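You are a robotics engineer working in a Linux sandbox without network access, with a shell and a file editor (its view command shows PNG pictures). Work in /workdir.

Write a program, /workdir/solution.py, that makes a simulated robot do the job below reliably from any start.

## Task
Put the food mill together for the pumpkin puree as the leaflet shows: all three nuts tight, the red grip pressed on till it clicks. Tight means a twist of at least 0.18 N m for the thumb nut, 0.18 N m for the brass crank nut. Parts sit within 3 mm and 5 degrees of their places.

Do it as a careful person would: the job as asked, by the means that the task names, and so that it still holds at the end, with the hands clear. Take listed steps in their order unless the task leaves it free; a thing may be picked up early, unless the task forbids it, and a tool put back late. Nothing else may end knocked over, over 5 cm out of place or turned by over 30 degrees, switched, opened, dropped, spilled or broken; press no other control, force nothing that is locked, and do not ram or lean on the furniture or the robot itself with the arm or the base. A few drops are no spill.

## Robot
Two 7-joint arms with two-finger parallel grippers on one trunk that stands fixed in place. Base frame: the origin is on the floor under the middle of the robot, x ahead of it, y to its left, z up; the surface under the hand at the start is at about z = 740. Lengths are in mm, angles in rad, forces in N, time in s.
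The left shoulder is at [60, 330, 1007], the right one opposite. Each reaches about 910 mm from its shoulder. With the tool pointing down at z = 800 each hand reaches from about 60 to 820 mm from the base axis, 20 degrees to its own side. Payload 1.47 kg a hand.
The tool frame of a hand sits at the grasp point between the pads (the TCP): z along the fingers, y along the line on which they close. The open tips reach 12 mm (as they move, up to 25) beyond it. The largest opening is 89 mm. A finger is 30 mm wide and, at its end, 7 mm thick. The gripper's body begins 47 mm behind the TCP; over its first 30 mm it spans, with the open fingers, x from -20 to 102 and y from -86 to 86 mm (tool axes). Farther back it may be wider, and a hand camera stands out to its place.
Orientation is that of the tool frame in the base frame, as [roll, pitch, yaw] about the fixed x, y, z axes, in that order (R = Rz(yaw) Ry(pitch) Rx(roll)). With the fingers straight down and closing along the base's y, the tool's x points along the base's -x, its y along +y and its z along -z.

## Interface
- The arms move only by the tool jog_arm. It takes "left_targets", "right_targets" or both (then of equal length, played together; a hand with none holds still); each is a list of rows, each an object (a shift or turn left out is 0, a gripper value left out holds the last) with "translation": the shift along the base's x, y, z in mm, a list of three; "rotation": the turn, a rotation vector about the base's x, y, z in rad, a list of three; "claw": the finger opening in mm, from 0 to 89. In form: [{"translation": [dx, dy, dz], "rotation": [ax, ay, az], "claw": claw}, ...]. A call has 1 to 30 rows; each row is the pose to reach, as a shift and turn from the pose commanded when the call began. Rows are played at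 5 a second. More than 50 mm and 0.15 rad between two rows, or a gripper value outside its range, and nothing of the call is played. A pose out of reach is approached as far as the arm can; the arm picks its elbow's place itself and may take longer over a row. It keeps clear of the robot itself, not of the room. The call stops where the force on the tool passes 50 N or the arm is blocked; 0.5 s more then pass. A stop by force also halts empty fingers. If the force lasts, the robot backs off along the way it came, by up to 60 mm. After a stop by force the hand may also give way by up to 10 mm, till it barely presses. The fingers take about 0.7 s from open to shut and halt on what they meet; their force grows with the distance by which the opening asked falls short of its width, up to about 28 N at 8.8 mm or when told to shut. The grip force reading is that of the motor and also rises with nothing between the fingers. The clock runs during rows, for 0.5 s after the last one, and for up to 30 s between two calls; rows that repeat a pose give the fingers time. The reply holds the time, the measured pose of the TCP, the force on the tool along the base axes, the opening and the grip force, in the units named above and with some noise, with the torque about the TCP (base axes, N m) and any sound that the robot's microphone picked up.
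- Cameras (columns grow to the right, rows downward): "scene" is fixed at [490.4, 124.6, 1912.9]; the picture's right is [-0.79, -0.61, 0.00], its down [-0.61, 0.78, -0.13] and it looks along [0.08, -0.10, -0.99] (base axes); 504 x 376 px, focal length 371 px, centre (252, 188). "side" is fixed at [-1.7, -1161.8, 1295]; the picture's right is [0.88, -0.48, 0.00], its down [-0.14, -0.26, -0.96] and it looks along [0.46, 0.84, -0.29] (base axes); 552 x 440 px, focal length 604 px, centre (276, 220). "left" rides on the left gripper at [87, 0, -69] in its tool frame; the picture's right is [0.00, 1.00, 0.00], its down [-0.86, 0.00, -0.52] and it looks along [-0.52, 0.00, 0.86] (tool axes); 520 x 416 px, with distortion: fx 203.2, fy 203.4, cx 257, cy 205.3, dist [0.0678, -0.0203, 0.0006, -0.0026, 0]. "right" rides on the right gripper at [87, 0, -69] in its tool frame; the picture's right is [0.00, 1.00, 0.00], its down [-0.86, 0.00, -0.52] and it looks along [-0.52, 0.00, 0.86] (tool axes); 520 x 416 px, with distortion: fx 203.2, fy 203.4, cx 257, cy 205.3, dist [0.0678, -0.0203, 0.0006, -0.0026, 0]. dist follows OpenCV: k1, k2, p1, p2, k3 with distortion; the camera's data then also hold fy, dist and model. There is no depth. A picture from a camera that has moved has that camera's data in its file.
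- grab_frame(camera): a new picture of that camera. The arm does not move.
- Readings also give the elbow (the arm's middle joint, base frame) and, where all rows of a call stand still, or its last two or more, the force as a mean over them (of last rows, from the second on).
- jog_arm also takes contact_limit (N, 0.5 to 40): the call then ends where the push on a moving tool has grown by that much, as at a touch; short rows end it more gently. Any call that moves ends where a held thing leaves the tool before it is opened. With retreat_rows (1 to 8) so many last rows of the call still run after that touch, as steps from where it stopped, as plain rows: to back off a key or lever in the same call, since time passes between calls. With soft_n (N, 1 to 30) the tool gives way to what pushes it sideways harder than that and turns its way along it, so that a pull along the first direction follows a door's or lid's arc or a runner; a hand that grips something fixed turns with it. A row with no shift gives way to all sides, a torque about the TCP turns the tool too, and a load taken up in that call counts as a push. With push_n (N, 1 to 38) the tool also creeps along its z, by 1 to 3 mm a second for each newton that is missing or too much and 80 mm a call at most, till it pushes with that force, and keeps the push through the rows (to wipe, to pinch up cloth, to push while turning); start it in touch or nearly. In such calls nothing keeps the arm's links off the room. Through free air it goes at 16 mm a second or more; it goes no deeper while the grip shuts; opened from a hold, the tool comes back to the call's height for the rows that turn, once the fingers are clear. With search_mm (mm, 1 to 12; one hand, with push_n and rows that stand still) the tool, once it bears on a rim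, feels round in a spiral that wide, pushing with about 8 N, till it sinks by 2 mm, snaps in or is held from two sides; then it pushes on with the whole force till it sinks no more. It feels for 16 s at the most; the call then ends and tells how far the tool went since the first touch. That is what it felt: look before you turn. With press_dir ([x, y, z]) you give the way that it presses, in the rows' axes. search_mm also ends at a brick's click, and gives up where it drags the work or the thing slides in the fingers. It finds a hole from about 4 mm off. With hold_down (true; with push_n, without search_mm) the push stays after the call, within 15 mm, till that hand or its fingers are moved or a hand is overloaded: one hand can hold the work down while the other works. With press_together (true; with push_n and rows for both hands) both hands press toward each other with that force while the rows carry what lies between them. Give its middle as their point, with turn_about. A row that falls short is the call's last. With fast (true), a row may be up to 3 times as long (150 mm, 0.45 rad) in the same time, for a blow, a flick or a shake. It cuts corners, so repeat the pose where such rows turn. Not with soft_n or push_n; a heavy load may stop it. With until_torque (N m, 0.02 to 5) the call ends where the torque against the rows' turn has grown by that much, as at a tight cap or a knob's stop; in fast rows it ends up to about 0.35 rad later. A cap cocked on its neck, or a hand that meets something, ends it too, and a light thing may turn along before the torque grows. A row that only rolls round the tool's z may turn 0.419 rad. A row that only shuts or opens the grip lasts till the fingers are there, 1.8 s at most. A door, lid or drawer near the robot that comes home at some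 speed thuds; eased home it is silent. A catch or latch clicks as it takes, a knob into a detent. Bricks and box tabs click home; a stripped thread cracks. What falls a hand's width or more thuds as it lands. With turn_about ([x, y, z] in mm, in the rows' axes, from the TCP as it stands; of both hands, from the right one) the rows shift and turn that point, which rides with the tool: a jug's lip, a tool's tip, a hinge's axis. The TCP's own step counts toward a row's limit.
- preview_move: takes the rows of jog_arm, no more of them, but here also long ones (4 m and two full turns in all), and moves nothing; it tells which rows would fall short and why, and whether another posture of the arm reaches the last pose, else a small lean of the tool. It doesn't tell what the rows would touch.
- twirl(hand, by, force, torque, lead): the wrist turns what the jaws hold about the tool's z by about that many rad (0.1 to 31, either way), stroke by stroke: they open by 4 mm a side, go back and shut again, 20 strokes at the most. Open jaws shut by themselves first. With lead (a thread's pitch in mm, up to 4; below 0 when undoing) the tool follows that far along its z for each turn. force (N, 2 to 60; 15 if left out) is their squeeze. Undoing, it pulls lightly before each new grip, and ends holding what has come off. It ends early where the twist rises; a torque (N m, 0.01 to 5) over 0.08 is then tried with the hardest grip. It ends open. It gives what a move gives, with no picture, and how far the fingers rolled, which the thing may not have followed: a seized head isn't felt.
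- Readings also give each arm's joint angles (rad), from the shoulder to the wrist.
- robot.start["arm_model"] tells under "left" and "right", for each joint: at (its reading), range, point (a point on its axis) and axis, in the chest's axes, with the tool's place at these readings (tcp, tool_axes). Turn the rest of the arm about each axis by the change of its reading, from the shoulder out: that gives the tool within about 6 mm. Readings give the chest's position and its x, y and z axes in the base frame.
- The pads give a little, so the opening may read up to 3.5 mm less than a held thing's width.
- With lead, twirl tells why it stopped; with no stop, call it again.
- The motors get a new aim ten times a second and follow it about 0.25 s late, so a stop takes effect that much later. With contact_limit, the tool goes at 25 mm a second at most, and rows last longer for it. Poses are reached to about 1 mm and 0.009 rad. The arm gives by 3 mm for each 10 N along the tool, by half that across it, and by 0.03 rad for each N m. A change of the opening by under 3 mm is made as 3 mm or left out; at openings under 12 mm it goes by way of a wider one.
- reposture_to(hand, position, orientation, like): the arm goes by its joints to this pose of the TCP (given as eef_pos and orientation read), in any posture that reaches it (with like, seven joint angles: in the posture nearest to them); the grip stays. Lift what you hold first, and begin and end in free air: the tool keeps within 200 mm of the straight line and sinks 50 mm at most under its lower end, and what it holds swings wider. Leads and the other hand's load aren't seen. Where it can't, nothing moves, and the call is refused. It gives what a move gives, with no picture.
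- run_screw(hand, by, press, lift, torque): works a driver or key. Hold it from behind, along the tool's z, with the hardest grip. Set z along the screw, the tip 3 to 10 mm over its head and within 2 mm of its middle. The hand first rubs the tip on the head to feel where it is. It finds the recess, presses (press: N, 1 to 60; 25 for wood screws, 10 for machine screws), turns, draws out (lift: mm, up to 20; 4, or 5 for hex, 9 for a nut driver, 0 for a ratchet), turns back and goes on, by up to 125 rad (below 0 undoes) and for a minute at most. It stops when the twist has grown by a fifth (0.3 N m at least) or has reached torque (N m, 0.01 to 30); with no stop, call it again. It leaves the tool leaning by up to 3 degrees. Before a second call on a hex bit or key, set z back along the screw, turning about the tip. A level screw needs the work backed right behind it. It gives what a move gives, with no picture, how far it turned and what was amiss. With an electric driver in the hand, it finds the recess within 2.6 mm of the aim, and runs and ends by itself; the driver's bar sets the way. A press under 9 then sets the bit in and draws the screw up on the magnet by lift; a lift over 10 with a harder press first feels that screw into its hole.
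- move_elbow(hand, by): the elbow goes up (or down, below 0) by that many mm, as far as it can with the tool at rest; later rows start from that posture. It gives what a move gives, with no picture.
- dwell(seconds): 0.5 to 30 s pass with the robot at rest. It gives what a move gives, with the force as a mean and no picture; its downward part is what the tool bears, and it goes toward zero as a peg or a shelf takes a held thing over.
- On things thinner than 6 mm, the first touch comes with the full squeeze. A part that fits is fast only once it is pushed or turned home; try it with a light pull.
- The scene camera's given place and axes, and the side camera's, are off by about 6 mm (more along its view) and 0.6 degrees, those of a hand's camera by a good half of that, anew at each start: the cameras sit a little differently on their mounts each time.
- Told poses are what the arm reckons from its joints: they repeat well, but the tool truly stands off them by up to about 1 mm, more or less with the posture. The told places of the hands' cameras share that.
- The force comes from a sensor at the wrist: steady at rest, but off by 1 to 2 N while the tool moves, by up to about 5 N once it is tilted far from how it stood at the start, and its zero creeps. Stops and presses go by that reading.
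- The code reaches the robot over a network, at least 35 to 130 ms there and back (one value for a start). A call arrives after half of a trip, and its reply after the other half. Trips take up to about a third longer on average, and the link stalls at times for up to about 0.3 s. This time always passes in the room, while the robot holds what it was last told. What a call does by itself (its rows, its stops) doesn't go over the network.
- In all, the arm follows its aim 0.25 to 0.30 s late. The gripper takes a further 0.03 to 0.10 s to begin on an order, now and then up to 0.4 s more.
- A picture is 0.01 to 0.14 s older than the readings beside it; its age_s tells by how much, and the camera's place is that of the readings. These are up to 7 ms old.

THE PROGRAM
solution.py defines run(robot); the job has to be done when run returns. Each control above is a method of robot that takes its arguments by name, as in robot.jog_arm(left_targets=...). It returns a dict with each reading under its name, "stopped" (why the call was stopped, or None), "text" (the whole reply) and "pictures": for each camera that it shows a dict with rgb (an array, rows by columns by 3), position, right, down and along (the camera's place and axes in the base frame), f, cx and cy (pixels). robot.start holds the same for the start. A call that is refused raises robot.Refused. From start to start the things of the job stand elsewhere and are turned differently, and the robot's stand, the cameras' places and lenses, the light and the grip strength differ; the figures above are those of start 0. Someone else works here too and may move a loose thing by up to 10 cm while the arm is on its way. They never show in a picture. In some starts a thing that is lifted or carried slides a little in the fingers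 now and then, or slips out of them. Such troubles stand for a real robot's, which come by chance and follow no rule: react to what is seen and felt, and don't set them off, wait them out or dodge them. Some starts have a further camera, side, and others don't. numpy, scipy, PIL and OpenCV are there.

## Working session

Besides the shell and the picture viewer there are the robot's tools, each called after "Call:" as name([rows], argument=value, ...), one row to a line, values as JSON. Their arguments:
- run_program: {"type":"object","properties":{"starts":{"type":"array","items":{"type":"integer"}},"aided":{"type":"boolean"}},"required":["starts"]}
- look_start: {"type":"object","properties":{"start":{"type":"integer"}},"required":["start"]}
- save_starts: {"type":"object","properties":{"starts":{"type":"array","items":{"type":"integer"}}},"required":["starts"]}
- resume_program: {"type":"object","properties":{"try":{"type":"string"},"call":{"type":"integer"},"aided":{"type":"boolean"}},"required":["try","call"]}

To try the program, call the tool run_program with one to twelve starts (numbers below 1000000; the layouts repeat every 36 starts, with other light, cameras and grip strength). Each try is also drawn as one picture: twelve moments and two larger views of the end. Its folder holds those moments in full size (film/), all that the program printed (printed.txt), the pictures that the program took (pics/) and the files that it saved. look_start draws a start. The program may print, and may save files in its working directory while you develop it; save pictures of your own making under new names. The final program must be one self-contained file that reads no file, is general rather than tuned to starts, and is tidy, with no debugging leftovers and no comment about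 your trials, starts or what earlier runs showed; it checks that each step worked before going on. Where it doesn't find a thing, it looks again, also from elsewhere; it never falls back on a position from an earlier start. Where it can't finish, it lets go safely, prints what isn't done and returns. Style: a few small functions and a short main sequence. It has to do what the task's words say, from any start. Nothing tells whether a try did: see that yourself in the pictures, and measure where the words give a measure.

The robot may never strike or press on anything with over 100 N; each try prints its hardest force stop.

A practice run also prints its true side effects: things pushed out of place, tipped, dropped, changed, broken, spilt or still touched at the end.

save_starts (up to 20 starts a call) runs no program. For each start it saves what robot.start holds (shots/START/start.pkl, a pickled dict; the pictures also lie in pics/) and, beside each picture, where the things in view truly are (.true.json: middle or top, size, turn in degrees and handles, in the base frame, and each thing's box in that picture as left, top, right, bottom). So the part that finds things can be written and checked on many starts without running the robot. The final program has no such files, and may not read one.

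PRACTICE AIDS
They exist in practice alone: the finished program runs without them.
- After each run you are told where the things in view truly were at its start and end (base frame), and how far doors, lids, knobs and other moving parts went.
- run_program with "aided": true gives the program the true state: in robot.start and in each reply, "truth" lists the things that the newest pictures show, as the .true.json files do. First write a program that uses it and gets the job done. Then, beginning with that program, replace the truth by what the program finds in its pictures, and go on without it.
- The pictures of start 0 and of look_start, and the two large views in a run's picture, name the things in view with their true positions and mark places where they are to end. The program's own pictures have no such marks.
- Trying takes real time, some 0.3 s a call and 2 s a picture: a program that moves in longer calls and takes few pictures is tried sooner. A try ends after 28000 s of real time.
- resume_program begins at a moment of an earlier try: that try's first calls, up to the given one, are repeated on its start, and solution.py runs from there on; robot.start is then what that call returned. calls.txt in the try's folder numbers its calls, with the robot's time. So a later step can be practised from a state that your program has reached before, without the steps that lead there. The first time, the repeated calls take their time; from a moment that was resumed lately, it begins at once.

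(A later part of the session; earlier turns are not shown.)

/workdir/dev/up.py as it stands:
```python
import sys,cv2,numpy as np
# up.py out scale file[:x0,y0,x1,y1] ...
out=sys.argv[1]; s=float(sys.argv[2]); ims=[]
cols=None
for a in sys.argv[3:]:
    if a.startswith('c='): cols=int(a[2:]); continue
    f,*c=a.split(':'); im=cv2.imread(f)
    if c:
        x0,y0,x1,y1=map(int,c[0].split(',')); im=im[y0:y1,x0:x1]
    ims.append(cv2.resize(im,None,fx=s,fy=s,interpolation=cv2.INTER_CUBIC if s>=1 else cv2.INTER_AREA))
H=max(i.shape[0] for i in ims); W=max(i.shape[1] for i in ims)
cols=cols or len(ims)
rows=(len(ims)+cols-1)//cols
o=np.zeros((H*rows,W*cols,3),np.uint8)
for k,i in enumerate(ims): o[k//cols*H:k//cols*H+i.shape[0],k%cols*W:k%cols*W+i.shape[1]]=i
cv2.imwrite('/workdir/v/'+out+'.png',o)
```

```bash
cd /workdir; cat src/40_arm.py src/50_plan.py
```

```text
# ---------------------------------------------------------------- arms

REACH = 646             # from the shoulder to the wrist joint
GIVE = 0.55             # how far the tool gives way for each newton


def hand_pose(place, yaw, lean=0.0):
    """The tool at place, with its camera toward yaw and its fingers leaning that way from straight down."""
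    return shift(*place) @ turn(z=yaw) @ turn(y=-lean) @ DOWN


@lru_cache
def hand_points(gap):
    """Points on the pads, and points on the rest of the hand."""
    skins = [block.skin(step) for block, step in zip(hand_shape(gap), (8, 8, 11, 11, 14, 14, 14, 14, 20, 25))]
    return np.vstack(skins[:2]), np.vstack(skins[2:])


def known(*but):
    return [thing for thing in THINGS if thing.pose is not None and thing not in but]


class Ground:
    """A map of the heights of things, and of further points, widened by each of three margins."""
    MARGINS = 2, 6, 14

    def __init__(self, things, points=np.zeros((1, 3))):
        points = np.vstack([points, *[apply(thing.pose, thing.points) for thing in things]])
        heights = np.zeros((700, 1000), np.float32)
        np.maximum.at(heights, self.cells(points), points[:, 2])
        self.maps = [cv2.dilate(heights, cv2.getStructuringElement(cv2.MORPH_ELLIPSE, (m + 1, m + 1))) + m / 2
                     for m in self.MARGINS]

    @staticmethod
    def cells(points):
        return (np.clip(points[..., 0] / 2 + 0.5, 0, 699).astype(int),
                np.clip(points[..., 1] / 2 + 500.5, 0, 999).astype(int))

    def overlaps(self, points):
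        """For each margin, how far the points would have to rise to be clear."""
        cells = self.cells(points)
        return [(heights[cells] - points[..., 2]).max(-1) for heights in self.maps]


class Arm:
    """An arm with its hand and camera. load is the part in its fingers, and held that part's pose in the tool."""

    def __init__(self, robot, side):
        self.robot, self.side = robot, side
        model = robot.start['arm_model'][side]
        self.shoulder = np.add(robot.start['chest position'], model['point'][0])
        self.roll_sense = -np.sign(np.dot(model['axis'][6], model['tool_axes'][2]))
        self.home = hand_pose((370, 1.25 * self.shoulder[1], 1020), 0)
        self.camera_error = np.eye(4)
        self.load = self.held = self.other = None
        self.read(robot.start)

    def read(self, reply):
        def reading(name):
            return np.array(reply[f'{self.side}_{name}'])
        self.pose = shift(*reading('eef_pos'))
        self.pose[:3, :3] = Rotation.from_euler('xyz', reading('orientation')).as_matrix()
        self.gap, self.force, self.text = float(reading('finger_gap')), reading('wrist_force'), reply['text']
        self.roll = self.roll_sense * reading('joint angles')[6]
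        if self.load:
            self.load.pose = self.pose @ self.held

    def look(self):
        return View(self.robot.grab_frame(camera=self.side)['pictures'][self.side], self)

    def wrist(self, poses):
        """Where the wrist joint is with the tool at these poses."""
        along = poses[..., :3, 2]
        behind = poses[..., :3, 3] - 247 * along
        inward = self.shoulder - behind
        return behind + 76 * unit(inward - along * (inward * along).sum(-1, keepdims=True))

    def stretch(self, poses):
        return norm(self.wrist(poses) - self.shoulder, axis=-1)

    def outward(self, poses):
        return heading(poses[..., :3, 3] - self.shoulder)

    def coordinates(self, pose, roll=0.0):
        """Place, lean and yaw of a tool pose, with the yaw counted as the wrist would roll to it."""
        near = self.outward(pose) + roll
        yaw = near + wrap(twist(pose @ DOWN) - near)
        return np.r_[pose[:3, 3], rotation_vector(pose @ DOWN @ turn(z=-yaw))[:2], yaw]

    def way_to(self, target, step=45):
        """Poses from here to the target, a row apart."""
        a, b = self.coordinates(self.pose, self.roll), self.coordinates(target)
        count = 1 + int(max(norm((b - a)[:3]) / step, (norm((b - a)[3:5]) + abs(b - a)[5]) / 0.14))
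        return [shift(*c[:3]) @ turn(*c[3:5]) @ turn(z=c[5]) @ DOWN for c in np.linspace(a, b, count + 1)[1:]]

    def play(self, poses, claws=None, **options):
        """Plays tool poses as rows, with one finger opening or one for each; tells why it stopped, if it did."""
        claws = np.broadcast_to(claws, len(poses))
        for first in range(0, len(poses), 30):
            rows = [{'translation': (pose - self.pose)[:3, 3].tolist(),
                     'rotation': rotation_vector(pose @ inv(self.pose)).tolist(),
                     **({} if claw is None else {'claw': float(claw)})}
                    for pose, claw in zip(poses[first:first + 30], claws[first:])]
            reply = self.robot.jog_arm(**{f'{self.side}_targets': rows}, **options)
            self.read(reply)
            self.check_load()
            if reply['stopped']:
                return reply['stopped']

    def check_load(self):
        if self.load and self.gap < HOLDS[self.load].width - 5:
            part, self.load = self.load, None
            part.pose = None
            raise Failed(f'the {part.name} slipped out of the fingers')

    def follow(self, poses, claws=None):
        """Moves through free air, and makes sure that the tool has arrived."""
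        stopped = self.play([*poses, poses[-1]], claws)
        miss = inv(poses[-1]) @ self.pose
        if norm(miss[:3, 3]) > 4 or norm(rotation_vector(miss)) > 0.04:
            raise Failed(f'the {self.side} hand fell short ({stopped or "out of reach"})')

    def feel(self, target, limit=4):
        """Moves slowly toward the target; tells whether it touched something on the way."""
        return bool(self.play([*self.way_to(target, 3.5), target], contact_limit=limit))

    def travel(self, target, claw=None, alone=True):
        """Moves up, over all things and down to the target. To be alone, it has the other arm make room first."""
        if alone:
            self.other.park()
        way = np.array([self.pose, *self.way_to(target)])
        load = [apply(self.held, self.load.points[::5])] if self.load else []
        points = apply(way, np.vstack([*hand_points(20), *hand_points(89), *load]))
        rises = np.maximum(Ground(known(self.load)).overlaps(points)[-1] + 15, TABLE + 85 - points[..., 2].min(1))
        heights = way[:, 2, 3] + np.maximum(rises, 0)
        poses = [self.pose]
        for index, pose in enumerate(way):
            pose = shift(z=min(heights[:index + 3].max(), heights[max(index - 2, 0):].max()) - pose[2, 3]) @ pose
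            while self.stretch(pose) > REACH + 2:
                pose = shift(*2 * unit((self.shoulder - pose[:3, 3]) * (1, 1, 0))) @ pose
            poses += bridge(poses[-1], pose)
            if index == 0:
                risen = len(poses)
        poses = [*poses[1:risen], *poses[risen - 1:], poses[-1], *bridge(poses[-1], target)]
        self.follow(poses, [None] * risen + [claw] * (len(poses) + 1 - risen))

    def park(self):
        if norm((self.pose - self.home)[:3, 3]) > 20:
            self.travel(self.home, 89, alone=False)

    def shut_on(self, width):
        """Shuts the fingers; tells whether they met something of that width."""
        self.play([self.pose] * 2, 0)
        return -4.5 < self.gap - width < 2.5

    def let_go(self, claw, rest):
        """Eases off the push beyond the force that it reads at rest, then opens the fingers."""
        self.load = None
        eased = shift(z=np.clip(GIVE * (self.force[2] - rest), 0, 20)) @ self.pose
        self.play([eased] * 3, [None, claw, claw])


def bridge(start, end):
    """The pose end, after as many others as it takes to cover the distance to it in rows."""
    back = (start - end)[:3, 3]
    count = 1 + int(norm(back) / 48)
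    return [shift(*back * k / count) @ end for k in range(count - 1, -1, -1)]
# ---------------------------------------------------------------- planning

@dataclass
class Hold:
    """The ways to grip a part."""
    width: float
    zone: tuple                     # the stretch of its z that the pads are to bear on
    levels: tuple                   # how high over its bottom the fingers may end
    pitches: range                  # how far the fingers may lean off its z, in degrees
    spins: tuple = tuple(around(24))
    offsets: tuple = (0,)           # along its x

    @property
    def opening(self):
        return round(self.width + 18)

    def grasp(self, level, pitch, spin=0.0, offset=0.0):
        """A tool pose in the part's frame."""
        hand = hand_pose((offset, 0, 0), spin, radians(pitch)) @ shift(z=9 - fingertip(self.width))
        return shift(z=level - self.lowest(hand, round(self.width))) @ hand

    @staticmethod
    def lowest(hand, gap):
        return min(apply(hand, pad.corners)[:, 2].min() for pad in hand_shape(gap)[:2])

    def grasps(self, pose, floor):
        """The grasps of the part at this pose that keep off the floor, and how poorly each of them bears."""
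        for level, pitch, spin, offset in product(self.levels, self.pitches, self.spins, self.offsets):
            hand = pose @ self.grasp(level, pitch, spin, offset)
            up = UP - hand[:3, 1] * hand[2, 1]
            if hand[2, 2] > 0 or up[2] < 0.3:
                continue
            lowest = min(self.lowest(hand, gap) for gap in (round(self.width), self.opening))
            grasp = inv(pose) @ shift(*up / up[2] * max(floor + 0.8 - lowest, 0)) @ hand
            x, _, z = apply(inv(grasp), np.linspace((offset, 0, self.zone[0]), (offset, 0, self.zone[1]), 20)).T
            bears = np.mean((abs(x) < 14) & (abs(fingertip(self.width) - 12.5 - z) < 12))
            poorly = max(1 - bears * max(np.ptp(self.zone) / 9, 1), 0)
            if poorly < 0.6:
                yield grasp, 2 * poorly + 0.004 * abs(offset - self.offsets[0])


@dataclass
class Seat:
    """Where a part goes."""
    host: Thing
    x: float                        # along the host's x
    height: float                   # of its bottom over the table
    entry: float                    # how far above that it first meets the mill
    spins: tuple = tuple(around(24))

    @property
    def pose(self):
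        x, y, _ = apply(self.host.pose, (self.x, 0, TABLE + self.height + self.entry - self.host.pose[2, 3]))
        return shift(x, y, TABLE + self.height) @ turn(z=twist(self.host.pose))


NUT_HOLD = Hold(25.2, (5, 15), (2.5, -1), range(-88, 89, 8))
PIN_HOLD = Hold(8, (12, 25), (13,), range(48, 81, 8), offsets=(PIN,))
HOLDS = {DISC: Hold(18, (5, 21), (10, 6), range(-24, 25, 8)),
         PADDLE: Hold(11.6, (62, 87), (62,), range(-24, 49, 8)),
         SLEEVE: Hold(22, (20, 47), (28, 18), range(-72, 73, 8)),
         BAR: Hold(28, (0, 6), (0.8,), range(-15, 16, 5), (0, pi), (0, -20, 20, -40, 40)),
         CRANK: Hold(24, (0, 10), (2,), range(-24, 25, 8), (0, pi), (30, 18, 42)),
         GRIP: Hold(27.6, (28, 38), (20,), range(-88, 89, 8)),
         **dict.fromkeys((*THUMB_NUTS, BRASS_NUT), NUT_HOLD)}
SEATS = {DISC: Seat(BOWL, 0, 33, 0),
         PADDLE: Seat(DISC, 0, 36.3, 18, (0,)),
         SLEEVE: Seat(PADDLE, 0, 66, 78),
         BAR: Seat(BOWL, 0, 113.4, 31, (0, pi)),
         THUMB_NUTS[0]: Seat(BOWL, STUD, 126.8, 5),
         THUMB_NUTS[1]: Seat(BOWL, -STUD, 126.8, 5),
         CRANK: Seat(PADDLE, 0, 123.5, 21, (0,)),
         BRASS_NUT: Seat(PADDLE, 0, 139, 5),
         GRIP: Seat(CRANK, PIN, 135, 13.5)}
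TIGHT_HEIGHTS = {**dict.fromkeys(THUMB_NUTS, 120), BRASS_NUT: 133}
APPROACH = shift(z=-55)


def effort(arm, poses, ground, gap, rise=0.0):
    """How awkward each tool pose is; infinite where it or the pose so much above is out of reach, or it hits something."""
    lean, outward = tilt(poses @ DOWN), arm.outward(poses)
    roll = abs(wrap(twist(poses @ DOWN) - outward))
    sideways = sin(lean) * sin(heading(poses[:, :3, 2]) - outward)
    stretch = np.maximum(arm.stretch(poses), arm.stretch(shift(z=rise) @ poses))
    cost = (0.3 * lean + 0.6 * lean ** 2 + 0.4 * sideways ** 2 + 0.03 * roll ** 2 + np.maximum(-poses[:, 2, 0], 0)
            + 0.2 * stretch / REACH + 0.03 * np.maximum(stretch + 8 - REACH, 0)
            + np.maximum(-arm.wrist(poses)[:, 1] / arm.shoulder[1], 0))
    able = (stretch < REACH) & (roll < 2.45) & (lean < 1.55) & (norm(arm.wrist(poses)[:, :2], axis=1) > 230)
    if able.any():
        pads, rest = (apply(poses[able], points) for points in hand_points(gap))
        wrist = (poses[able, :3, 3] - 247 * poses[able, :3, 2] - np.outer(45 + 76 * sin(lean[able]), UP))[:, None]
        rest = np.hstack([rest, wrist + [(x, y, 0) for x, y in product((-25, 0, 25), repeat=2)]])
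        hits, close, near = (overlap > 0 for overlap in ground.overlaps(np.hstack([pads, rest])))
        low = rest[:, len(hand_points(gap)[1]) // 8:, 2].min(1) - TABLE
        cost[able] += np.where(hits | (low < 18), np.inf, close + 0.3 * near + np.maximum(50 - low, 0) / 50)
    return np.where(able, cost, np.inf)


def plan_carry(arms, part, goals, rise, sweep, avoid):
    """The cheapest way to take the part to one of the goals: its cost, the arm, the grasp and the goal.

    Grasps whose fingers close along one of the directions in avoid are shunned.
    """
    hold, ground, best = HOLDS[part], Ground(known(part)), (np.inf,)
    floor = max(apply(part.pose, part.points)[:, 2].min(), TABLE)
    grasps, costs = map(np.array, zip(*hold.grasps(part.pose, floor)))
    hands = part.pose @ grasps
    costs += sweep.clutter(apply(hands, hand_points(hold.opening)[0]), floor)
    costs += sum(2 * (hands[:, :3, 1] @ direction) ** 8 for direction in avoid)
    for arm in arms:
        picks = costs + np.maximum(*(effort(arm, hands @ back, ground, hold.opening, 40) for back in (np.eye(4), APPROACH)))
        for index in picks.argsort():
            if picks[index] >= best[0]:
                break
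            totals = picks[index] + effort(arm, goals @ grasps[index], ground, hold.opening, rise)
            if totals.min() < best[0]:
                best = totals.min(), arm, grasps[index], goals[totals.argmin()]
    return best


def stopovers(part, tip, sweep):
    """Poses at this tip on a free spot of the table that both arms reach, from which the part is easy to mount."""
    ground, seat, goals = Ground(known(part)), SEATS[part], []
    spots = np.array([shift(x, y) for x, y in product(range(420, 561, 15), range(-210, 211, 15))])
    room = np.array([(r * cos(a), r * sin(a), TABLE) for r in range(0, 50, 4) for a in around(48)])
    for toward in (-pi / 2, -pi / 4, 0, pi / 4, pi / 2) if tip else (twist(seat.pose),):
        attitude = turn(z=toward) @ turn(y=radians(tip))
        covered = apply(spots, np.vstack([room, apply(rest(part, attitude), part.points[::4])]) * (1, 1, 0) + TABLE * UP)
        costs = (10 * (ground.overlaps(covered)[-1] > 0) + sweep.clutter(covered, TABLE)
                 + norm(spots[:, :2, 3] - (470, 0), axis=1) / 1500)
        if costs.min() < 10:
            goals += [spots[costs.argmin()] @ rest(part, attitude @ turn(z=spin)) for spin in seat.spins]
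    return np.array(goals).reshape(-1, 4, 4)


def turning_arc(arm, nut, ground):
    """The best run of free tool poses that grip the nut and go clockwise round it; and its worth."""
    base, best = shift(*nut.pose[:2, 3], TABLE + TIGHT_HEIGHTS[nut]), (0, None)
    for pitch in range(0, 33, 8):
        poses = np.array([base @ NUT_HOLD.grasp(3.5, pitch, arm.outward(base) + a) for a in np.arange(2.39, -2.4, -0.133)])
        blocked = effort(arm, poses, ground, NUT_HOLD.opening, 35) > 1.5
        for run in np.split(np.arange(len(poses)), np.flatnonzero(np.diff(blocked)) + 1):
            worth = np.sqrt(len(run)) * (1.3 if pitch == 0 else 1 - pitch / 100)
            if not blocked[run[0]] and len(run) > 4 and worth > best[0]:
                best = worth, poses[run]
    return best


def plan_steadying(arms):
    """Which arm holds the crank by its pin, at which pose, and the arc on which the other one turns the brass nut."""
    hands = np.array([CRANK.pose @ grasp for grasp, _ in PIN_HOLD.grasps(CRANK.pose, TABLE)])
    ground, best = Ground(known()), (-np.inf,)
    for arm in arms:
        costs = np.maximum(*(effort(arm, hands @ back, ground, 30, 40) for back in (np.eye(4), APPROACH)))
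        for hand, cost in zip(hands[costs < 3], costs[costs < 3]):
            body = apply(hand, np.vstack([block.skin(5) for block in hand_shape(30)]))
            worth, arc = turning_arc(arm.other, BRASS_NUT, Ground(known(), body + (0, 0, 6)))
            if worth and min(worth, 5) - cost > best[0]:
                best = min(worth, 5) - cost, arm, hand, arc
    return best[1:]
```

```bash
cd /workdir; cat src/60_look.py src/70_steps.py src/80_run.py src/90_debug.py
```

```text
# ---------------------------------------------------------------- looking round

FLAT = (20, 20, 0.3, 0.002, 0.002, 0.3)


def nearest(arms, place):
    return min(arms, key=lambda arm: norm(arm.shoulder - place))


def overview(arms, attempt=0):
    """Views of the whole table, from other places at each attempt."""
    views = []
    for arm in arms:
        for x, y in (400, 310), (670, 400), (680, 200), (500, 90):
            place = np.array([x + 25 * sin(2 * attempt), (y - 40 * sin(attempt)) * np.sign(arm.shoulder[1]), 1000])
            arm.travel(hand_pose(place, 0, 0.3 + x / 3000), 89)
            views.append(arm.look())
    return views


def close_views(arm, place, attempt=0):
    """Two views from above of what lies at this place."""
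    views, height = [], max([930] + [thing.place[2] + 75 for thing in known() if thing.mounted])
    sides = place[:2] - (70, 0) + np.outer((-80, 80), (sin(attempt), cos(attempt)))
    for x, y in sorted(sides, key=lambda side: norm(side - arm.pose[:2, 3])):
        ahead = np.clip(x, 400, 750)
        arm.travel(hand_pose((ahead, y, height), 0, np.clip(0.45 + (x - ahead) / 280, 0, 0.75)), 89)
        views.append(arm.look())
    return views


def calibrate(arm):
    """Corrects the arm's camera, and the bowl's pose, by three views of the bowl."""
    toward = (BOWL.place - arm.shoulder)[:2]
    place, views, results = (*arm.shoulder[:2] + toward * min(1, 640 / norm(toward)), 965), [], []
    for roll in -1.7, 0, 1.7:
        arm.travel(hand_pose(place, heading(toward) + roll), 89)
        views.append(arm.look())
    for depth in range(-10, 11, 5):
        arm.camera_error = shift(z=depth)
        pose = fit(BOWL, BOWL.pose, views, slack=FLAT, reaches=(10, 8, 6, 5, 4, 3, 2, 2), calibrate=arm)
        results.append((match(BOWL, pose, views)[0], pose, arm.camera_error))
    share, BOWL.pose, arm.camera_error = max(results, key=lambda result: result[0])
    return share > 0.45


def find_fixtures(arms):
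    """Finds the bowl and the leaflets and corrects the cameras; gives the views of the table."""
    for attempt in range(3):
        views, BOWL.pose = overview(arms, attempt), None
        share, BOWL.pose = find(BOWL, Sweep(views, TABLE_AREA), [], 3, FLAT)
        if share and all(calibrate(arm) for arm in arms[::-1]):
            break
    else:
        raise Failed('the bowl was not found')
    for leaflet in LEAFLETS:
        share, pose = find(leaflet, Sweep(views, LEAFLET_AREA, known()), known(), 2, FLAT)
        leaflet.pose = pose if share > 0.35 else None
    return views


def find_parts(views, first=None, wrong=()):
    """Finds all loose parts anew, beginning with first, which is not at any of the wrong places."""
    loose = sorted((part for part in PARTS if not part.mounted), key=lambda part: part is not first)
    sweep = Sweep(views, TABLE_AREA, known(*loose))
    for part in loose:
        part.pose = None
    for part in loose:
        share, pose = find(part, sweep, known(), 12 if part in (PADDLE, SLEEVE, first) else 5,
                           wrong=wrong if part is first else ())
        part.pose = pose if share > (0.05 if part is first else 0.2) else None


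def stand_upright(part, views):
    """Sets the part's pose upright where the views agree with that about as well."""
    if tilt(part.pose) < 0.2:
        pose = shift(*part.place) @ turn(z=twist(part.pose)) @ shift(*-np.array(part.middle))
        pose = fit(part, pose, views, known(part), (5, 5, 5, 1e-4, 1e-4, 0.2))
        if match(part, pose, views, known(part))[0] > match(part, part.pose, views, known(part))[0] - 0.04:
            part.pose = pose


def locate(arms, part):
    """Finds a loose part from close by, searching the table again where it is not there; gives the close views."""
    wrong = []
    for attempt in range(5):
        if part.pose is None:
            find_parts(overview(arms, attempt + 1), part, wrong)
        if part.pose is not None:
            place, part.pose = part.place, None
            views = close_views(nearest(arms, place), place, attempt)
            share, pose = find(part, Sweep(views, (place[:2] - 125, place[:2] + 125), known()), known())
            if share > 0.34 - 0.03 * attempt:
                part.pose = pose
                stand_upright(part, views)
                return views
            if share < 0.2:
                wrong.append(place)
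    raise Failed(f'the {part.name} was not found')


def move_mill(pose):
    change = pose @ inv(BOWL.pose)
    for thing in [BOWL, *(part for part in PARTS if part.mounted)]:
        thing.pose = change @ thing.pose


def locate_mill(arms):
    """Finds the bowl again, in case it was moved; gives the views."""
    for attempt in range(3):
        views = close_views(nearest(arms, BOWL.place), BOWL.place, attempt)
        if not refit_mill(views, 0.45):
            share, pose = find(BOWL, Sweep(views, (BOWL.place[:2] - 240, BOWL.place[:2] + 240)), [], 3, FLAT)
            if share > 0.3:
                move_mill(pose)
        if refit_mill(views):
            return views
    raise Failed('the bowl was not found')


def refit_mill(views, least=0.3):
    """Updates the mill's pose; tells whether the views show it there."""
    pose = fit(BOWL, BOWL.pose, views, known(BOWL), (3, 3, 0.3, 0.002, 0.002, 0.03))
    there = match(BOWL, pose, views, known(BOWL))[0] > least
    if there:
        move_mill(pose)
    return there


def refit_part(part, views, yaws=(0,)):
    """Updates the pose of a part that sits in the mill, trying it at these turns about the mill's axis; gives its match."""
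    axis, others = shift(*BOWL.pose[:3, 3]), known(part)
    poses = [fit(part, axis @ turn(z=yaw) @ inv(axis) @ part.pose, views, others, (1, 1, 0.4, 0.01, 0.01, 0.15)) for yaw in yaws]
    share, part.pose = max(((match(part, pose, views, others)[0], pose) for pose in poses), key=lambda found: found[0])
    return share


def refit_load(arm, view):
    """Updates how the part lies in the fingers, where it may have slid or swung, and takes it out of the view."""
    part, pads, results = arm.load, arm.pose @ shift(z=15), []
    for slide, swing in product((0, 4, 8), (0, -0.2, 0.2)):
        start = shift(z=-slide) @ pads @ turn(y=swing) @ inv(pads) @ part.pose
        pose = fit(part, start, [view], slack=(2, 0.7, 1, 0.03, 0.1, 0.03), axes=arm.pose[:3, :3], reaches=(6, 5, 4, 3, 2, 2))
        results.append((match(part, pose, [view])[0] - 0.06 * bool(slide or swing), pose))
    part.pose = max(results, key=lambda result: result[0])[1]
    arm.held = inv(arm.pose) @ part.pose
    view.blank(view.clear, part)
# ---------------------------------------------------------------- steps

def pick(arm, part, grasp, views, avoid):
    """Takes the part up. Where the fingers land on something, the way that they close is added to avoid."""
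    hold, others = HOLDS[part], known(part)
    arm.travel(part.pose @ grasp @ APPROACH, hold.opening)
    view, lean = arm.look(), 0.1 if tilt(part.pose) > 0.02 else 1e-4
    pose = fit(part, part.pose, [view, *views], others, (3, 3, 2, lean, lean, 0.1))
    if match(part, pose, [view], others)[0] < 0.2:
        raise Failed(f'the {part.name} is not where it was')
    part.pose, rest = pose, arm.force[2]
    if arm.feel(pose @ grasp):
        if norm((arm.pose - pose @ grasp)[:3, 3]) > 0.35 * np.ptp(hold.zone):
            avoid.append(arm.pose[:3, 1])
            raise Failed(f'something is in the way beside the {part.name}')
        arm.let_go(hold.opening, rest - 1)
    if not arm.shut_on(hold.width):
        raise Failed(f'the fingers missed the {part.name}')
    arm.load, arm.held = part, inv(arm.pose) @ pose


def set_down(arm, goal):
    """Puts the held part on the table."""
    part = arm.load
    arm.travel(shift(z=25) @ goal @ inv(arm.held))
    refit_load(arm, arm.look())
    rest = arm.force[2]
    arm.feel(shift(z=-20) @ goal @ inv(arm.held), 3)
    arm.let_go(HOLDS[part].opening, rest)


def line_up(arm, spin):
    """Looks at the held part and the mill; gives the tool pose at which the part is on its seat."""
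    view, seat = arm.look(), SEATS[arm.load]
    refit_load(arm, view)
    if not refit_mill([view]):
        raise Failed('the bowl is not where it was')
    if seat.host is not BOWL:
        refit_part(seat.host, [view])
    return seat.pose @ spin @ inv(arm.held)


def insert(arm, goal):
    """Lowers the held part onto its seat, feeling for the hole where it meets a rim, and lets go."""
    part = arm.load
    seat = SEATS[part]
    spin, hover = inv(seat.pose) @ goal, shift(z=seat.entry + 6)
    arm.travel(shift(z=max(seat.entry + 25, 125 - seat.height)) @ goal @ inv(arm.held))
    for _ in range(3):
        arm.feel(hover @ line_up(arm, spin))
        target = line_up(arm, spin)
        arm.follow(arm.way_to(hover @ target))
        rest = arm.force[2]
        if lower(arm, target[2, 3]):
            arm.let_go(HOLDS[part].opening, rest)
            part.pose = seat.pose @ spin
            return
        arm.play(arm.way_to(shift(z=target[2, 3] + seat.entry + 20 - arm.pose[2, 3]) @ arm.pose, 10))
    raise Failed(f'the {part.name} does not go onto its seat')


def lower(arm, height):
    """Feels down till the tool bears at this height; tells whether it got there."""
    for _ in range(4):
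        if not arm.feel(shift(z=height - 6 - arm.pose[2, 3]) @ arm.pose):
            return False
        if arm.pose[2, 3] < height + 1.8:
            return True
        before = arm.pose[2, 3]
        held = arm.play([arm.pose] * 3, push_n=8, search_mm=4, press_dir=[0, 0, -1])
        if arm.pose[2, 3] < height + (3.5 if held else 1.8):
            return True
        if arm.pose[2, 3] > before - 2:
            return False
    return False


def sits(part, views):
    """Whether the views show the part on its seat."""
    seat = SEATS[part]
    part.pose = seat.pose @ turn(z=twist(part.pose) - twist(seat.pose) if part.pose is not None else 0)
    part.mounted = refit_mill(views) and refit_part(part, views) > 0.25 and norm((part.pose - seat.pose)[:3, 3]) < 3
    return part.mounted


def carry(arms, part, avoid):
    """Takes the part to its seat, or to a stopover where it can't get there as it lies; tells which it was."""
    seat, views = SEATS[part], locate(arms, part)
    sweep = Sweep(views, (part.place[:2] - 90, part.place[:2] + 90), known())
    goals = np.array([seat.pose @ turn(z=spin) for spin in seat.spins])
    plan, direct = plan_carry(arms, part, goals, seat.entry + 25, sweep, avoid), True
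    if plan[0] > 4:
        middle = Sweep(close_views(nearest(arms, part.place), np.array([470, 0, 0])), ((300, -330), (690, 330)), known())
        for tip in part.tips[-1:] if part is GRIP else (0, part.tips[-1]):
            other = plan_carry(arms, part, stopovers(part, tip, middle), 40, sweep, avoid)
            if other[0] + 1 < plan[0]:
                plan, direct = other, False
    if plan[0] == np.inf:
        raise Failed(f'the {part.name} lies where no hand can take it')
    _, arm, grasp, goal = plan
    home = part.pose
    pick(arm, part, grasp, views, avoid)
    try:
        (insert if direct else set_down)(arm, goal)
    finally:
        if arm.load:
            set_down(arm, home)
    arm.follow(arm.way_to(shift(z=45) @ arm.pose, 15))
    return direct and (sits(part, [arm.look()]) or sits(part, locate_mill(arms)))


def mount(arms, part):
    avoid = []
    for _ in range(7):
        try:
            if carry(arms, part, avoid):
                return
        except Failed as trouble:
            print(f'Trying again: {trouble}.')
            locate_mill(arms)
    raise Failed(f'the {part.name} could not be put in place')


def take_stand(arm, nut, arc, alone=True):
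    """Brings the open fingers round the nut, on the arc; gives the arc, centred by a last look."""
    start = arc[len(arc) // 2]
    arm.travel(shift(z=35) @ start, NUT_HOLD.opening, alone)
    view = arm.look()
    if not refit_mill([view]):
        raise Failed('the bowl is not where it was')
    refit_part(nut, [view])
    arc = shift(*nut.pose[:2, 3] - axis_of(arc)) @ arc
    if arm.feel(arc[len(arc) // 2]):
        raise Failed(f'the fingers do not get round the {nut.name}')
    return arc


def axis_of(arc):
    """Where the upright axis stands that an arc of poses goes round."""
    motion = arc[-1] @ inv(arc[0])
    return np.linalg.solve(np.eye(2) - motion[:2, :2], motion[:2, 3])


def stroke(arm, arc, stride, push, torque):
    """Goes back along the arc, grips and turns along it; tells how far, and whether the torque was reached."""
    def index():
        return int(np.argmin([norm(rotation_vector(inv(arm.pose) @ pose)) for pose in arc]))
    arm.follow([*arc[index():0:-stride], arc[0]])
    rest = arm.force[2]
    if not arm.shut_on(NUT_HOLD.width):
        raise Failed('the nut is not between the fingers')
    pushed = shift(z=-GIVE * push) @ arc
    stopped = arm.play([*pushed[:-1:stride], pushed[-1]], until_torque=torque)
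    turned = index() * 0.133
    arm.let_go(NUT_HOLD.width + 12, rest)
    return turned, bool(stopped)


def run_down(arms, nut, push):
    """Spins the nut down most of its thread; gives the arm and its arc."""
    ground = Ground(known(nut))
    (worth, arc), arm = max(((turning_arc(arm, nut, ground), arm) for arm in arms), key=lambda plan: plan[0][0])
    if not worth:
        raise Failed(f'no hand can turn the {nut.name}')
    arc, left = take_stand(arm, nut, arc), 30
    while left > 0.5:
        turned, seated = stroke(arm, arc[:int(left / 0.133) + 2], 3 if tilt(arc[0] @ DOWN) < 0.01 else 1, push, 0.12)
        left = 0 if seated else left - turned
    return arm, arc


def tighten(arm, nut, arc, push):
    """Turns the nut till it stands the torque in two strokes running, and checks that it is down."""
    stops = 0
    for _ in range(8 + 250 // len(arc)):
        stops = stops + 1 if stroke(arm, arc, 1, push * (stops == 0), TORQUE)[1] else 0
        if stops == 2:
            break
    arm.follow(arm.way_to(shift(z=35) @ arm.pose, 15))
    nut.pose = shift(*nut.pose[:2, 3], TABLE + TIGHT_HEIGHTS[nut])
    view = arm.look()
    if stops < 2 or not refit_mill([view]) or refit_part(nut, [view]) < 0.25:
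        raise Failed(f'the {nut.name} did not get tight')


TORQUE = 0.25


def fasten_bar(arms, nut):
    arm, arc = run_down(arms, nut, 2)
    tighten(arm, nut, arc, 0)


def fasten_crank(arms):
    """Runs the brass nut down, then tightens it while the other hand holds the crank."""
    arm, arc = run_down(arms, BRASS_NUT, 10)
    arm.follow(arm.way_to(shift(z=35) @ arm.pose, 15))
    refit_part(CRANK, locate_mill(arms), around(24))
    plan = plan_steadying(arms)
    if not plan:
        raise Failed('no hand can hold the crank')
    helper, hand, arc = plan
    grasp = inv(CRANK.pose) @ hand
    helper.travel(hand @ APPROACH, 30)
    view = helper.look()
    refit_mill([view])
    refit_part(CRANK, [view])
    rest = helper.force[2]
    if helper.feel(CRANK.pose @ grasp) or not helper.shut_on(PIN_HOLD.width):
        raise Failed('the fingers missed the crank')
    tighten(helper.other, BRASS_NUT, take_stand(helper.other, BRASS_NUT, arc, alone=False), 10)
    helper.other.park()
    helper.let_go(30, rest)
    helper.follow(helper.way_to(helper.pose @ APPROACH, 15))


def press_grip(arms):
    """Presses the grip home with shut fingers."""
    ground, top = Ground(known(GRIP)), shift(*apply(GRIP.pose, (0, 0, 42)))
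    hands = np.array([top @ hand_pose((0, 0, 0), yaw, lean) @ shift(z=-fingertip(0))
                      for yaw, lean in product(around(24), radians((0, 8, 16)))])
    costs = np.array([effort(arm, hands, ground, 0, 20) for arm in arms])
    which, index = np.unravel_index(costs.argmin(), costs.shape)
    arm = arms[which]
    arm.travel(shift(z=15) @ hands[index], 0)
    arm.feel(shift(z=-8) @ hands[index])
    for force in 12, 18, 24, 30, 36:
        arm.play([arm.pose] * 8, push_n=force, press_dir=[0, 0, -1])
        if 'click' in arm.text:
            break
    else:
        print('no click')
    arm.play(arm.way_to(shift(z=60) @ arm.pose, 10))
def run(robot):
    arms = left, right = Arm(robot, 'left'), Arm(robot, 'right')
    left.other, right.other = right, left
    for thing in THINGS:
        thing.pose, thing.mounted = None, False
    try:
        find_parts(find_fixtures(arms))
        for part in DISC, PADDLE, SLEEVE, BAR:
            mount(arms, part)
        for nut in THUMB_NUTS:
            mount(arms, nut)
            fasten_bar(arms, nut)
        mount(arms, CRANK)
        mount(arms, BRASS_NUT)
        fasten_crank(arms)
        mount(arms, GRIP)
        press_grip(arms)
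    except Failed as trouble:
        print(f'Not done: {trouble}.')
    for arm in arms:
        arm.park()


# ================================================================ debug appendix
import pickle, time, traceback
np.set_printoptions(precision=1, suppress=True, linewidth=250)
_LOG, _VIEWS, _S = open('log.txt', 'w'), open('views.pkl', 'wb'), dict(n=0, t=0, truth={}, t0=time.time(), depth=0)
_NM = {'bowl': 'food mill bowl', 'sieve disc': 'sieve disc', 'paddle': 'mill paddle', 'cross bar': 'cross bar', 'crank': 'mill crank', 'red grip': 'crank grip',
       'brass nut': 'brass crank nut', 'first thumb nut': 'thumb nut', 'second thumb nut': 'thumb nut', 'sleeve': 'bearing sleeve', 'leaflet': 'leaflet'}
_CEN = {'bowl': (-25.5, 11, 66), 'sieve disc': (0, 0, 10.5), 'paddle': (0, 16, 54), 'cross bar': (0, 0, 3), 'crank': (33, 0, 12.5), 'red grip': (0, 0, 21), 'sleeve': (0, 0, 23.5), 'leaflet': (96, 0, 133)}


def _log(*a):
    print('%4d t%.0f w%.0f' % (_S['n'], _S['t'], time.time() - _S['t0']), ' ' * _S['depth'], *a, file=_LOG, flush=True)


def _desc(t, pose=None):
    pose = t.pose if pose is None else pose
    if pose is None:
        return t.name + ' None'
    c = apply(pose, _CEN.get(t.name, (0, 0, 7.5)))
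    s = '%s %s y%.1f t%.1f' % (t.name, c, np.degrees(twist(pose)), np.degrees(tilt(pose)))
    T = _S['truth'].get(_NM[t.name])
    if T:
        x = min(T, key=lambda x: norm(c - x['centre']))
        s += ' ERR %s (y%d t%d)' % (c - x['centre'], x['yaw'], x['tilt'])
    return s


class _Proxy:
    def __init__(self, robot):
        self.r, self.start, self.Refused = robot, robot.start, robot.Refused

    def __getattr__(self, name):
        def call(**kw):
            o = getattr(self.r, name)(**kw)
            _S['n'] += 1
            _S['t'] = o.get('time', _S['t'])
            if o.get('truth') and name == 'grab_frame':
                for k in {t['name'] for t in o['truth']}:
                    _S['truth'][k] = [t for t in o['truth'] if t['name'] == k]
            if name != 'grab_frame':
                h = 'left' if 'left_targets' in kw or kw.get('hand') == 'left' else 'right'
                extra = [l[:200] for l in o['text'].split('\n') if l and not l.startswith(('left_', 'right_', 'chest', 'time', 'stops so', 'left joints', 'right joints', 'truth'))]
                _log('.', h[0], len(kw.get(h + '_targets', [])), {k: v for k, v in kw.items() if 'targets' not in k and k != 'press_dir'} or '', np.array(o[h + '_eef_pos']), np.degrees(o[h + '_orientation']),
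                     'F', o[h + '_wrist_force'], 'T', o[h + '_torque'], 'g', o[h + '_finger_gap'], 'q', np.array(o[h + '_joint angles'])[4:], extra or '')
            return o
        return call


_look = Arm.look


def _look2(arm):
    v = _look(arm)
    v.n = _S['n']
    p = dict(v.lens)
    p['rgb'] = cv2.imencode('.png', p['rgb'])[1]
    pickle.dump(dict(n=v.n, picture=p, side=arm.side, pose=arm.pose, gap=arm.gap, error=arm.camera_error, truth=dict(_S['truth']), load=arm.load and THINGS.index(arm.load),
                     poses=[t.pose for t in THINGS], mounted=[t.mounted for t in THINGS]), _VIEWS)
    _VIEWS.flush()
    _log('look', arm.side)
    return v


Arm.look = _look2


def _trace(name, after=None, before=None):
    f = globals()[name]

    def g(*a, **kw):
        if before:
            _log('>', name, before(*a, **kw))
        _S['depth'] += 1
        try:
            r = f(*a, **kw)
        except Failed as e:
            _log('FAILED in', name, e)
            raise
        finally:
            _S['depth'] -= 1
        if after:
            _log('=', name, after(r, *a, **kw))
        return r
    globals()[name] = g


_match = match


def match(*a):
    _S['match'] = r = _match(*a)
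    return r


def _plan(r, arms, part, *a):
    if len(r) < 2:
        return 'none'
    return '%.2f %s lean %.0f>%.0f yaw %.0f>%.0f goal %s' % (r[0], r[1].side, *[np.degrees(f(p @ r[2] @ DOWN)) for f in (tilt, twist) for p in (part.pose, r[3])], r[3][:3, 3])


_trace('find', lambda r, t, *a, **k: '%.2f %s' % (r[0], _desc(t, r[1]) if r[1] is not None else t.name))
_trace('calibrate', lambda r, arm: '%s %s %s %s' % (r, arm.camera_error[:3, 3], np.degrees(rotation_vector(arm.camera_error)), _desc(BOWL)))
_trace('stand_upright', lambda r, t, v: _desc(t))
_trace('refit_mill', lambda r, *a: '%s m%.2f/%d %s' % (r, *_S['match'], _desc(BOWL)))
_trace('refit_part', lambda r, t, *a: 'm%.2f/%d %s' % (r, _S['match'][1], _desc(t)))
_trace('refit_load', lambda r, arm, v: 'from %s moved %s %s %s' % (_S['held'][:3, 3], (arm.held - _S['held'])[:3, 3], np.degrees(rotation_vector(arm.held @ inv(_S['held']))), _desc(arm.load)))
_rl = refit_load


def refit_load(arm, view):
    _S['held'] = arm.held
    clear = view.clear.copy()
    _rl(arm, view)
    clear, view.clear = view.clear, clear
    _log('  load match %.2f/%d' % _match(arm.load, arm.load.pose, [view]))
    view.clear = clear


_trace('plan_carry', _plan)
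_trace('pick', lambda r, arm, part, *a: 'm%.2f gap %.1f %s' % (_S['match'][0], arm.gap, _desc(part)), lambda arm, part, *a: part.name)
_trace('insert', lambda r, *a: '', lambda *a: '')
_trace('set_down', None, lambda *a: '')
_trace('lower', lambda r, arm, h: '%s above %.1f' % (r, arm.pose[2, 3] - h))
_trace('sits', lambda r, t, v: '%s %s' % (r, t.name))
_trace('stroke', lambda r, *a: '%.2f %s' % r)
_trace('mount', lambda r, arms, t: 'MOUNTED ' + t.name, lambda arms, t: t.name)
_trace('tighten', lambda r, arm, t, *a: 'TIGHT ' + t.name, lambda arm, t, arc, *a: '%s arc %d' % (arm.side, len(arc)))
_trace('run_down', None, lambda arms, t, *a: t.name)
_trace('locate', None, lambda arms, t: t.name)
_trace('press_grip', lambda *a: 'PRESSED', lambda *a: '')
_run = run


def run(robot):
    try:
        _run(_Proxy(robot))
    except Exception:
        _log(traceback.format_exc())
        print('CRASH', traceback.format_exc()[-300:])
    _log('END')
```

```bash
cd /workdir; ls runs | tail -20; ls runs/015_start0 runs/015_start0/film; cat runs/015_start0/log.txt | cut -c1-330 | head -90; python3 dev/up.py a 2 c=2 start0/pics/000_scene.png start0/pics/000_side.png
```

```text
010_start36
011_start36
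012_start36
013_start36
014_start1
014_start10
014_start14
014_start19
014_start30
014_start32
014_start34
014_start35
014_start4
014_start5
014_start7
014_start9
015_start0
015_start1
015_start4
015_start9
runs/015_start0:
calls.txt
film
film.png
log.txt
pics
printed.txt
solution.py
views.pkl

runs/015_start0/film:
00_0s.png
01_6s.png
02_20s.png
03_27s.png
04_33s.png
05_39s.png
06_57s.png
07_65s.png
08_70s.png
09_79s.png
10_121s.png
11_122s.png
   1 t6 w7  . r 28  [ 369.3 -412.9 1020.3] [-179.8    0.1    0. ] F [0.0, -0.1, 0.5] T [0.0, 0.0, 0.0] g 88.8 q [-0.2  1.3 -0.1] 
   2 t13 w15  . l 30  [399.6 310.2 999.7] [-180.   -24.7    0. ] F [0.2, 0.0, -0.3] T [0.01, 0.0, 0.02] g 88.8 q [0.  0.8 0.1] 
   3 t14 w17  . l 1  [ 400.3  309.4 1000.9] [-180.   -24.7   -0.1] F [0.0, 0.2, -0.3] T [-0.01, -0.03, 0.01] g 88.8 q [0.  0.8 0.1] 
   4 t14 w19  look left
   5 t17 w22  . l 12  [670.5 400.6 999.6] [179.9 -30.2   0.2] F [-0.1, -0.3, -0.3] T [0.04, -0.04, 0.04] g 88.8 q [ 0.2  0.5 -0.2] 
   6 t17 w24  look left
   7 t20 w27  . l 10  [ 679.6  199.9 1000. ] [179.8 -30.2   0.3] F [0.1, -0.1, -0.2] T [0.03, -0.02, 0.03] g 88.8 q [-0.2  0.5  0.4] 
   8 t20 w29  look left
   9 t23 w32  . l 10  [ 500.2   89.7 1000.3] [-180.   -26.7   -0.3] F [-0.1, -0.1, 0.0] T [0.03, -0.01, 0.03] g 88.8 q [-0.4  0.7  0.8] 
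  10 t23 w34  look left
  11 t27 w38  . l 13  [ 369.5  413.1 1019.8] [-179.9    0.     0.2] F [-0.1, 0.0, -0.1] T [-0.01, -0.02, 0.0] g 88.8 q [-0.3  1.3  0. ] 
  12 t29 w42  . r 9  [ 400.4 -310.   999.6] [179.9 -25.   -0.2] F [0.0, 0.1, 0.5] T [0.0, 0.02, 0.0] g 88.8 q [-0.1  0.8  0.2] 
  13 t29 w44  look right
  14 t33 w47  . r 12  [ 670.1 -399.6 1000.1] [179.9 -30.1   0. ] F [-0.1, -0.1, 0.0] T [0.02, -0.01, 0.0] g 88.8 q [ 0.2  0.5 -0.3] 
  15 t33 w49  look right
  16 t36 w52  . r 10  [ 680.  -200.1 1000.7] [179.9 -30.1   0. ] F [-0.1, -0.2, 0.3] T [0.04, 0.0, 0.02] g 88.8 q [-0.1  0.5  0.3] 
  17 t36 w54  look right
  18 t39 w57  . r 10  [500.  -90.  999.6] [-179.9  -26.7    0. ] F [0.1, 0.0, 0.0] T [0.0, 0.01, 0.0] g 88.8 q [-0.4  0.7  0.8] 
  19 t39 w59  look right
  19 t39 w68  = find 0.38 bowl [628.1 -35.5 805.2] y-90.1 t0.0 ERR [ 1.1 -1.5 -0.8] (y-90 t0)
  20 t48 w77   . r 18  [616.9 -60.6 964.9] [-179.7   -0.1  -71.4] F [0.1, -0.1, 0.3] T [0.02, 0.02, 0.01] g 88.8 q [0.1 1.3 1.6] 
  21 t48 w79   look right
  22 t52 w83   . r 18  [616.6 -61.  964.9] [179.7  -0.1  25.9] F [0.1, 0.0, 0.1] T [0.0, 0.01, 0.0] g 88.8 q [-0.   1.3  0. ] 
  23 t52 w85   look right
  24 t57 w89   . r 18  [617.3 -60.4 964.8] [-180.     0.3  123.1] F [0.2, -0.2, 0.2] T [0.03, 0.03, 0.0] g 88.8 q [-0.2  1.3 -1.6] 
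  25 t57 w91   look right
  25 t57 w94  = calibrate True [-1.9 -1.5 -2.6] [-0.3  0.1  0.2] bowl [626.1 -35.1 805.2] y-90.5 t0.1 ERR [-0.9 -1.1 -0.8] (y-90 t0)
  26 t65 w102   . r 21  [ 369.9 -413.1 1020.3] [179.9   0.   -0.1] F [0.2, 0.0, 0.2] T [0.0, 0.04, 0.0] g 88.8 q [-0.   1.3 -0.3] 
  27 t70 w108   . l 22  [584.2 -38.7 964.9] [ 179.9   -0.2 -132.6] F [-0.2, 0.1, 0.0] T [-0.02, -0.02, 0.01] g 88.8 q [ 0.1  1.4 -1.8] 
  28 t70 w109   look left
  29 t75 w114   . l 18  [582.8 -38.4 965.4] [-179.8    0.1  -35.3] F [0.1, -0.4, 0.0] T [0.06, 0.01, 0.0] g 88.8 q [ 0.3  1.4 -0.1] 
  30 t75 w115   look left
  31 t79 w119   . l 18  [583.8 -38.8 964.7] [-180.     0.1   62.3] F [-0.1, -0.1, -0.1] T [0.02, -0.01, 0.0] g 88.8 q [0.5 1.4 1.5] 
  32 t79 w121   look left
  32 t79 w127  = calibrate True [0.4 0.1 3.2] [-0.3  0.1  0.1] bowl [626.2 -33.5 805.2] y-89.8 t0.1 ERR [-0.8  0.5 -0.8] (y-90 t0)
  32 t79 w132  = find 0.85 leaflet [ 876.9 -661.2  874.5] y-0.6 t0.0 ERR [   9.9 -620.2    1.5] (y-93 t0)
  32 t79 w138  = find 0.68 leaflet [868.5 -39.5 874.5] y-2.8 t0.1 ERR [1.5 1.5 1.5] (y-93 t0)
  32 t79 w143  = find 0.41 sieve disc [525.4 180.4 748.7] y0.9 t1.8 ERR [ 0.4  0.4 -1.3] (y-105 t0)
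  32 t79 w176  = find 0.53 paddle [ 370.2 -202.9  792.7] y-107.5 t2.2 ERR [ 3.2  2.1 -1.3] (y-109 t0)
  32 t79 w180  = find 0.67 cross bar [705.5 361.5 755.1] y2.9 t1.3 ERR [ 0.5  1.5 -2.9] (y3 t0)
  32 t79 w184  = find 0.50 crank [640.2 170.6 749.9] y95.1 t1.3 ERR [ 1.2  1.6 -2.1] (y95 t0)
  32 t79 w190  = find 0.46 red grip [747.  209.6 749.7] y11.8 t86.8 ERR [ 0.   0.6 -3.3] (y-154 t83)
  32 t79 w198  = find 0.52 brass nut [ 588.  -326.7  752.1] y2.2 t6.4 ERR [ 0.   0.3 -2.9] (y-39 t0)
  32 t79 w206  = find 0.62 first thumb nut [424.4 -91.4 745.5] y-0.6 t3.6 ERR [ 1.4  1.6 -1.5] (y-55 t0)
  32 t79 w213  = find 0.56 second thumb nut [ 715.4 -316.1  751.7] y-0.0 t4.7 ERR [-0.6 -0.1 -3.3] (y-76 t0)
  32 t79 w217  = find 0.56 sleeve [435.3 -40.1 762.3] y2.3 t0.2 ERR [ 2.3  0.9 -0.7] (y40 t0)
  32 t79 w217  > mount sieve disc
  32 t79 w217   > locate sieve disc
  33 t113 w245    . l 16  [455.5 100.8 930. ] [179.9 -25.6   0. ] F [0.1, -0.5, -0.3] T [0.08, -0.01, 0.05] g 88.8 q [-0.8  0.7  1.2] 
  34 t113 w246    look left
  35 t116 w249    . l 9  [454.5 158.4 929.1] [-179.6  -25.7   -0.9] F [0.0, 0.0, -0.1] T [0.0, -0.01, 0.02] g 88.8 q [-0.9  0.6  1.1] ['the left forearm leant on something, up to 55 N', 'hardest press of base, trunk or arm so far: 36 N', 'stopped in row 6 (left hand): the arm was blocked (forearm on something outside); the comma
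  35 t116 w249    FAILED in locate the left hand fell short (stopped in row 6 (left hand): the arm was blocked (forearm on something outside); the commanded pose is now the measured one)
  36 t118 w251   . l 12  [451.1 159.7 953.9] [-178.4  -25.1   -2.3] F [0.0, -0.4, -0.3] T [0.06, -0.03, 0.04] g 88.8 q [-0.8  0.7  1. ] ['the left forearm leant on something, up to 70 N', 'hardest press of base, trunk or arm so far: 68 N', 'stopped in row 4 (left hand): the arm was blocked (forearm on something outside); the com
  36 t118 w251   FAILED in mount the left hand fell short (stopped in row 4 (left hand): the arm was blocked (forearm on something outside); the commanded pose is now the measured one)
  37 t121 w254  . l 12  [442.8 168.  972.9] [-176.1  -23.6   -4.7] F [-0.2, -0.4, -0.2] T [0.07, -0.05, 0.04] g 88.8 q [-0.7  0.8  0.9] ['the left forearm leant on something, up to 105 N', 'hardest press of base, trunk or arm so far: 105 N', 'stopped in row 4 (left hand): the arm was blocked (forearm on something outside); the c
  37 t121 w254  Traceback (most recent call last):
  File "solution.py", line 1432, in run
    _run(_Proxy(robot))
    ~~~~^^^^^^^^^^^^^^^
  File "solution.py", line 1293, in run
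    arm.park()
    ~~~~~~~~^^
  File "solution.py", line 706, in park
    self.travel(self.home, 89, alone=False)
    ~~~~~~~~~~~^^^^^^^^^^^^^^^^^^^^^^^^^^^^
  File "solution.py", line 702, in travel
    self.follow(poses, [None] * risen + [claw] * (len(poses) + 1 - risen))
    ~~~~~~~~~~~^^^^^^^^^^^^^^^^^^^^^^^^^^^^^^^^^^^^^^^^^^^^^^^^^^^^^^^^^^^
  File "solution.py", line 678, in follow
    raise Failed(f'the {self.side} hand fell short ({stopped or "out of reach"})')
<run_path>.Failed: the left hand fell short (stopped in row 4 (left hand): the arm was blocked (forearm on something outside); the commanded pose is now the measured one)

  37 t121 w254  END
```

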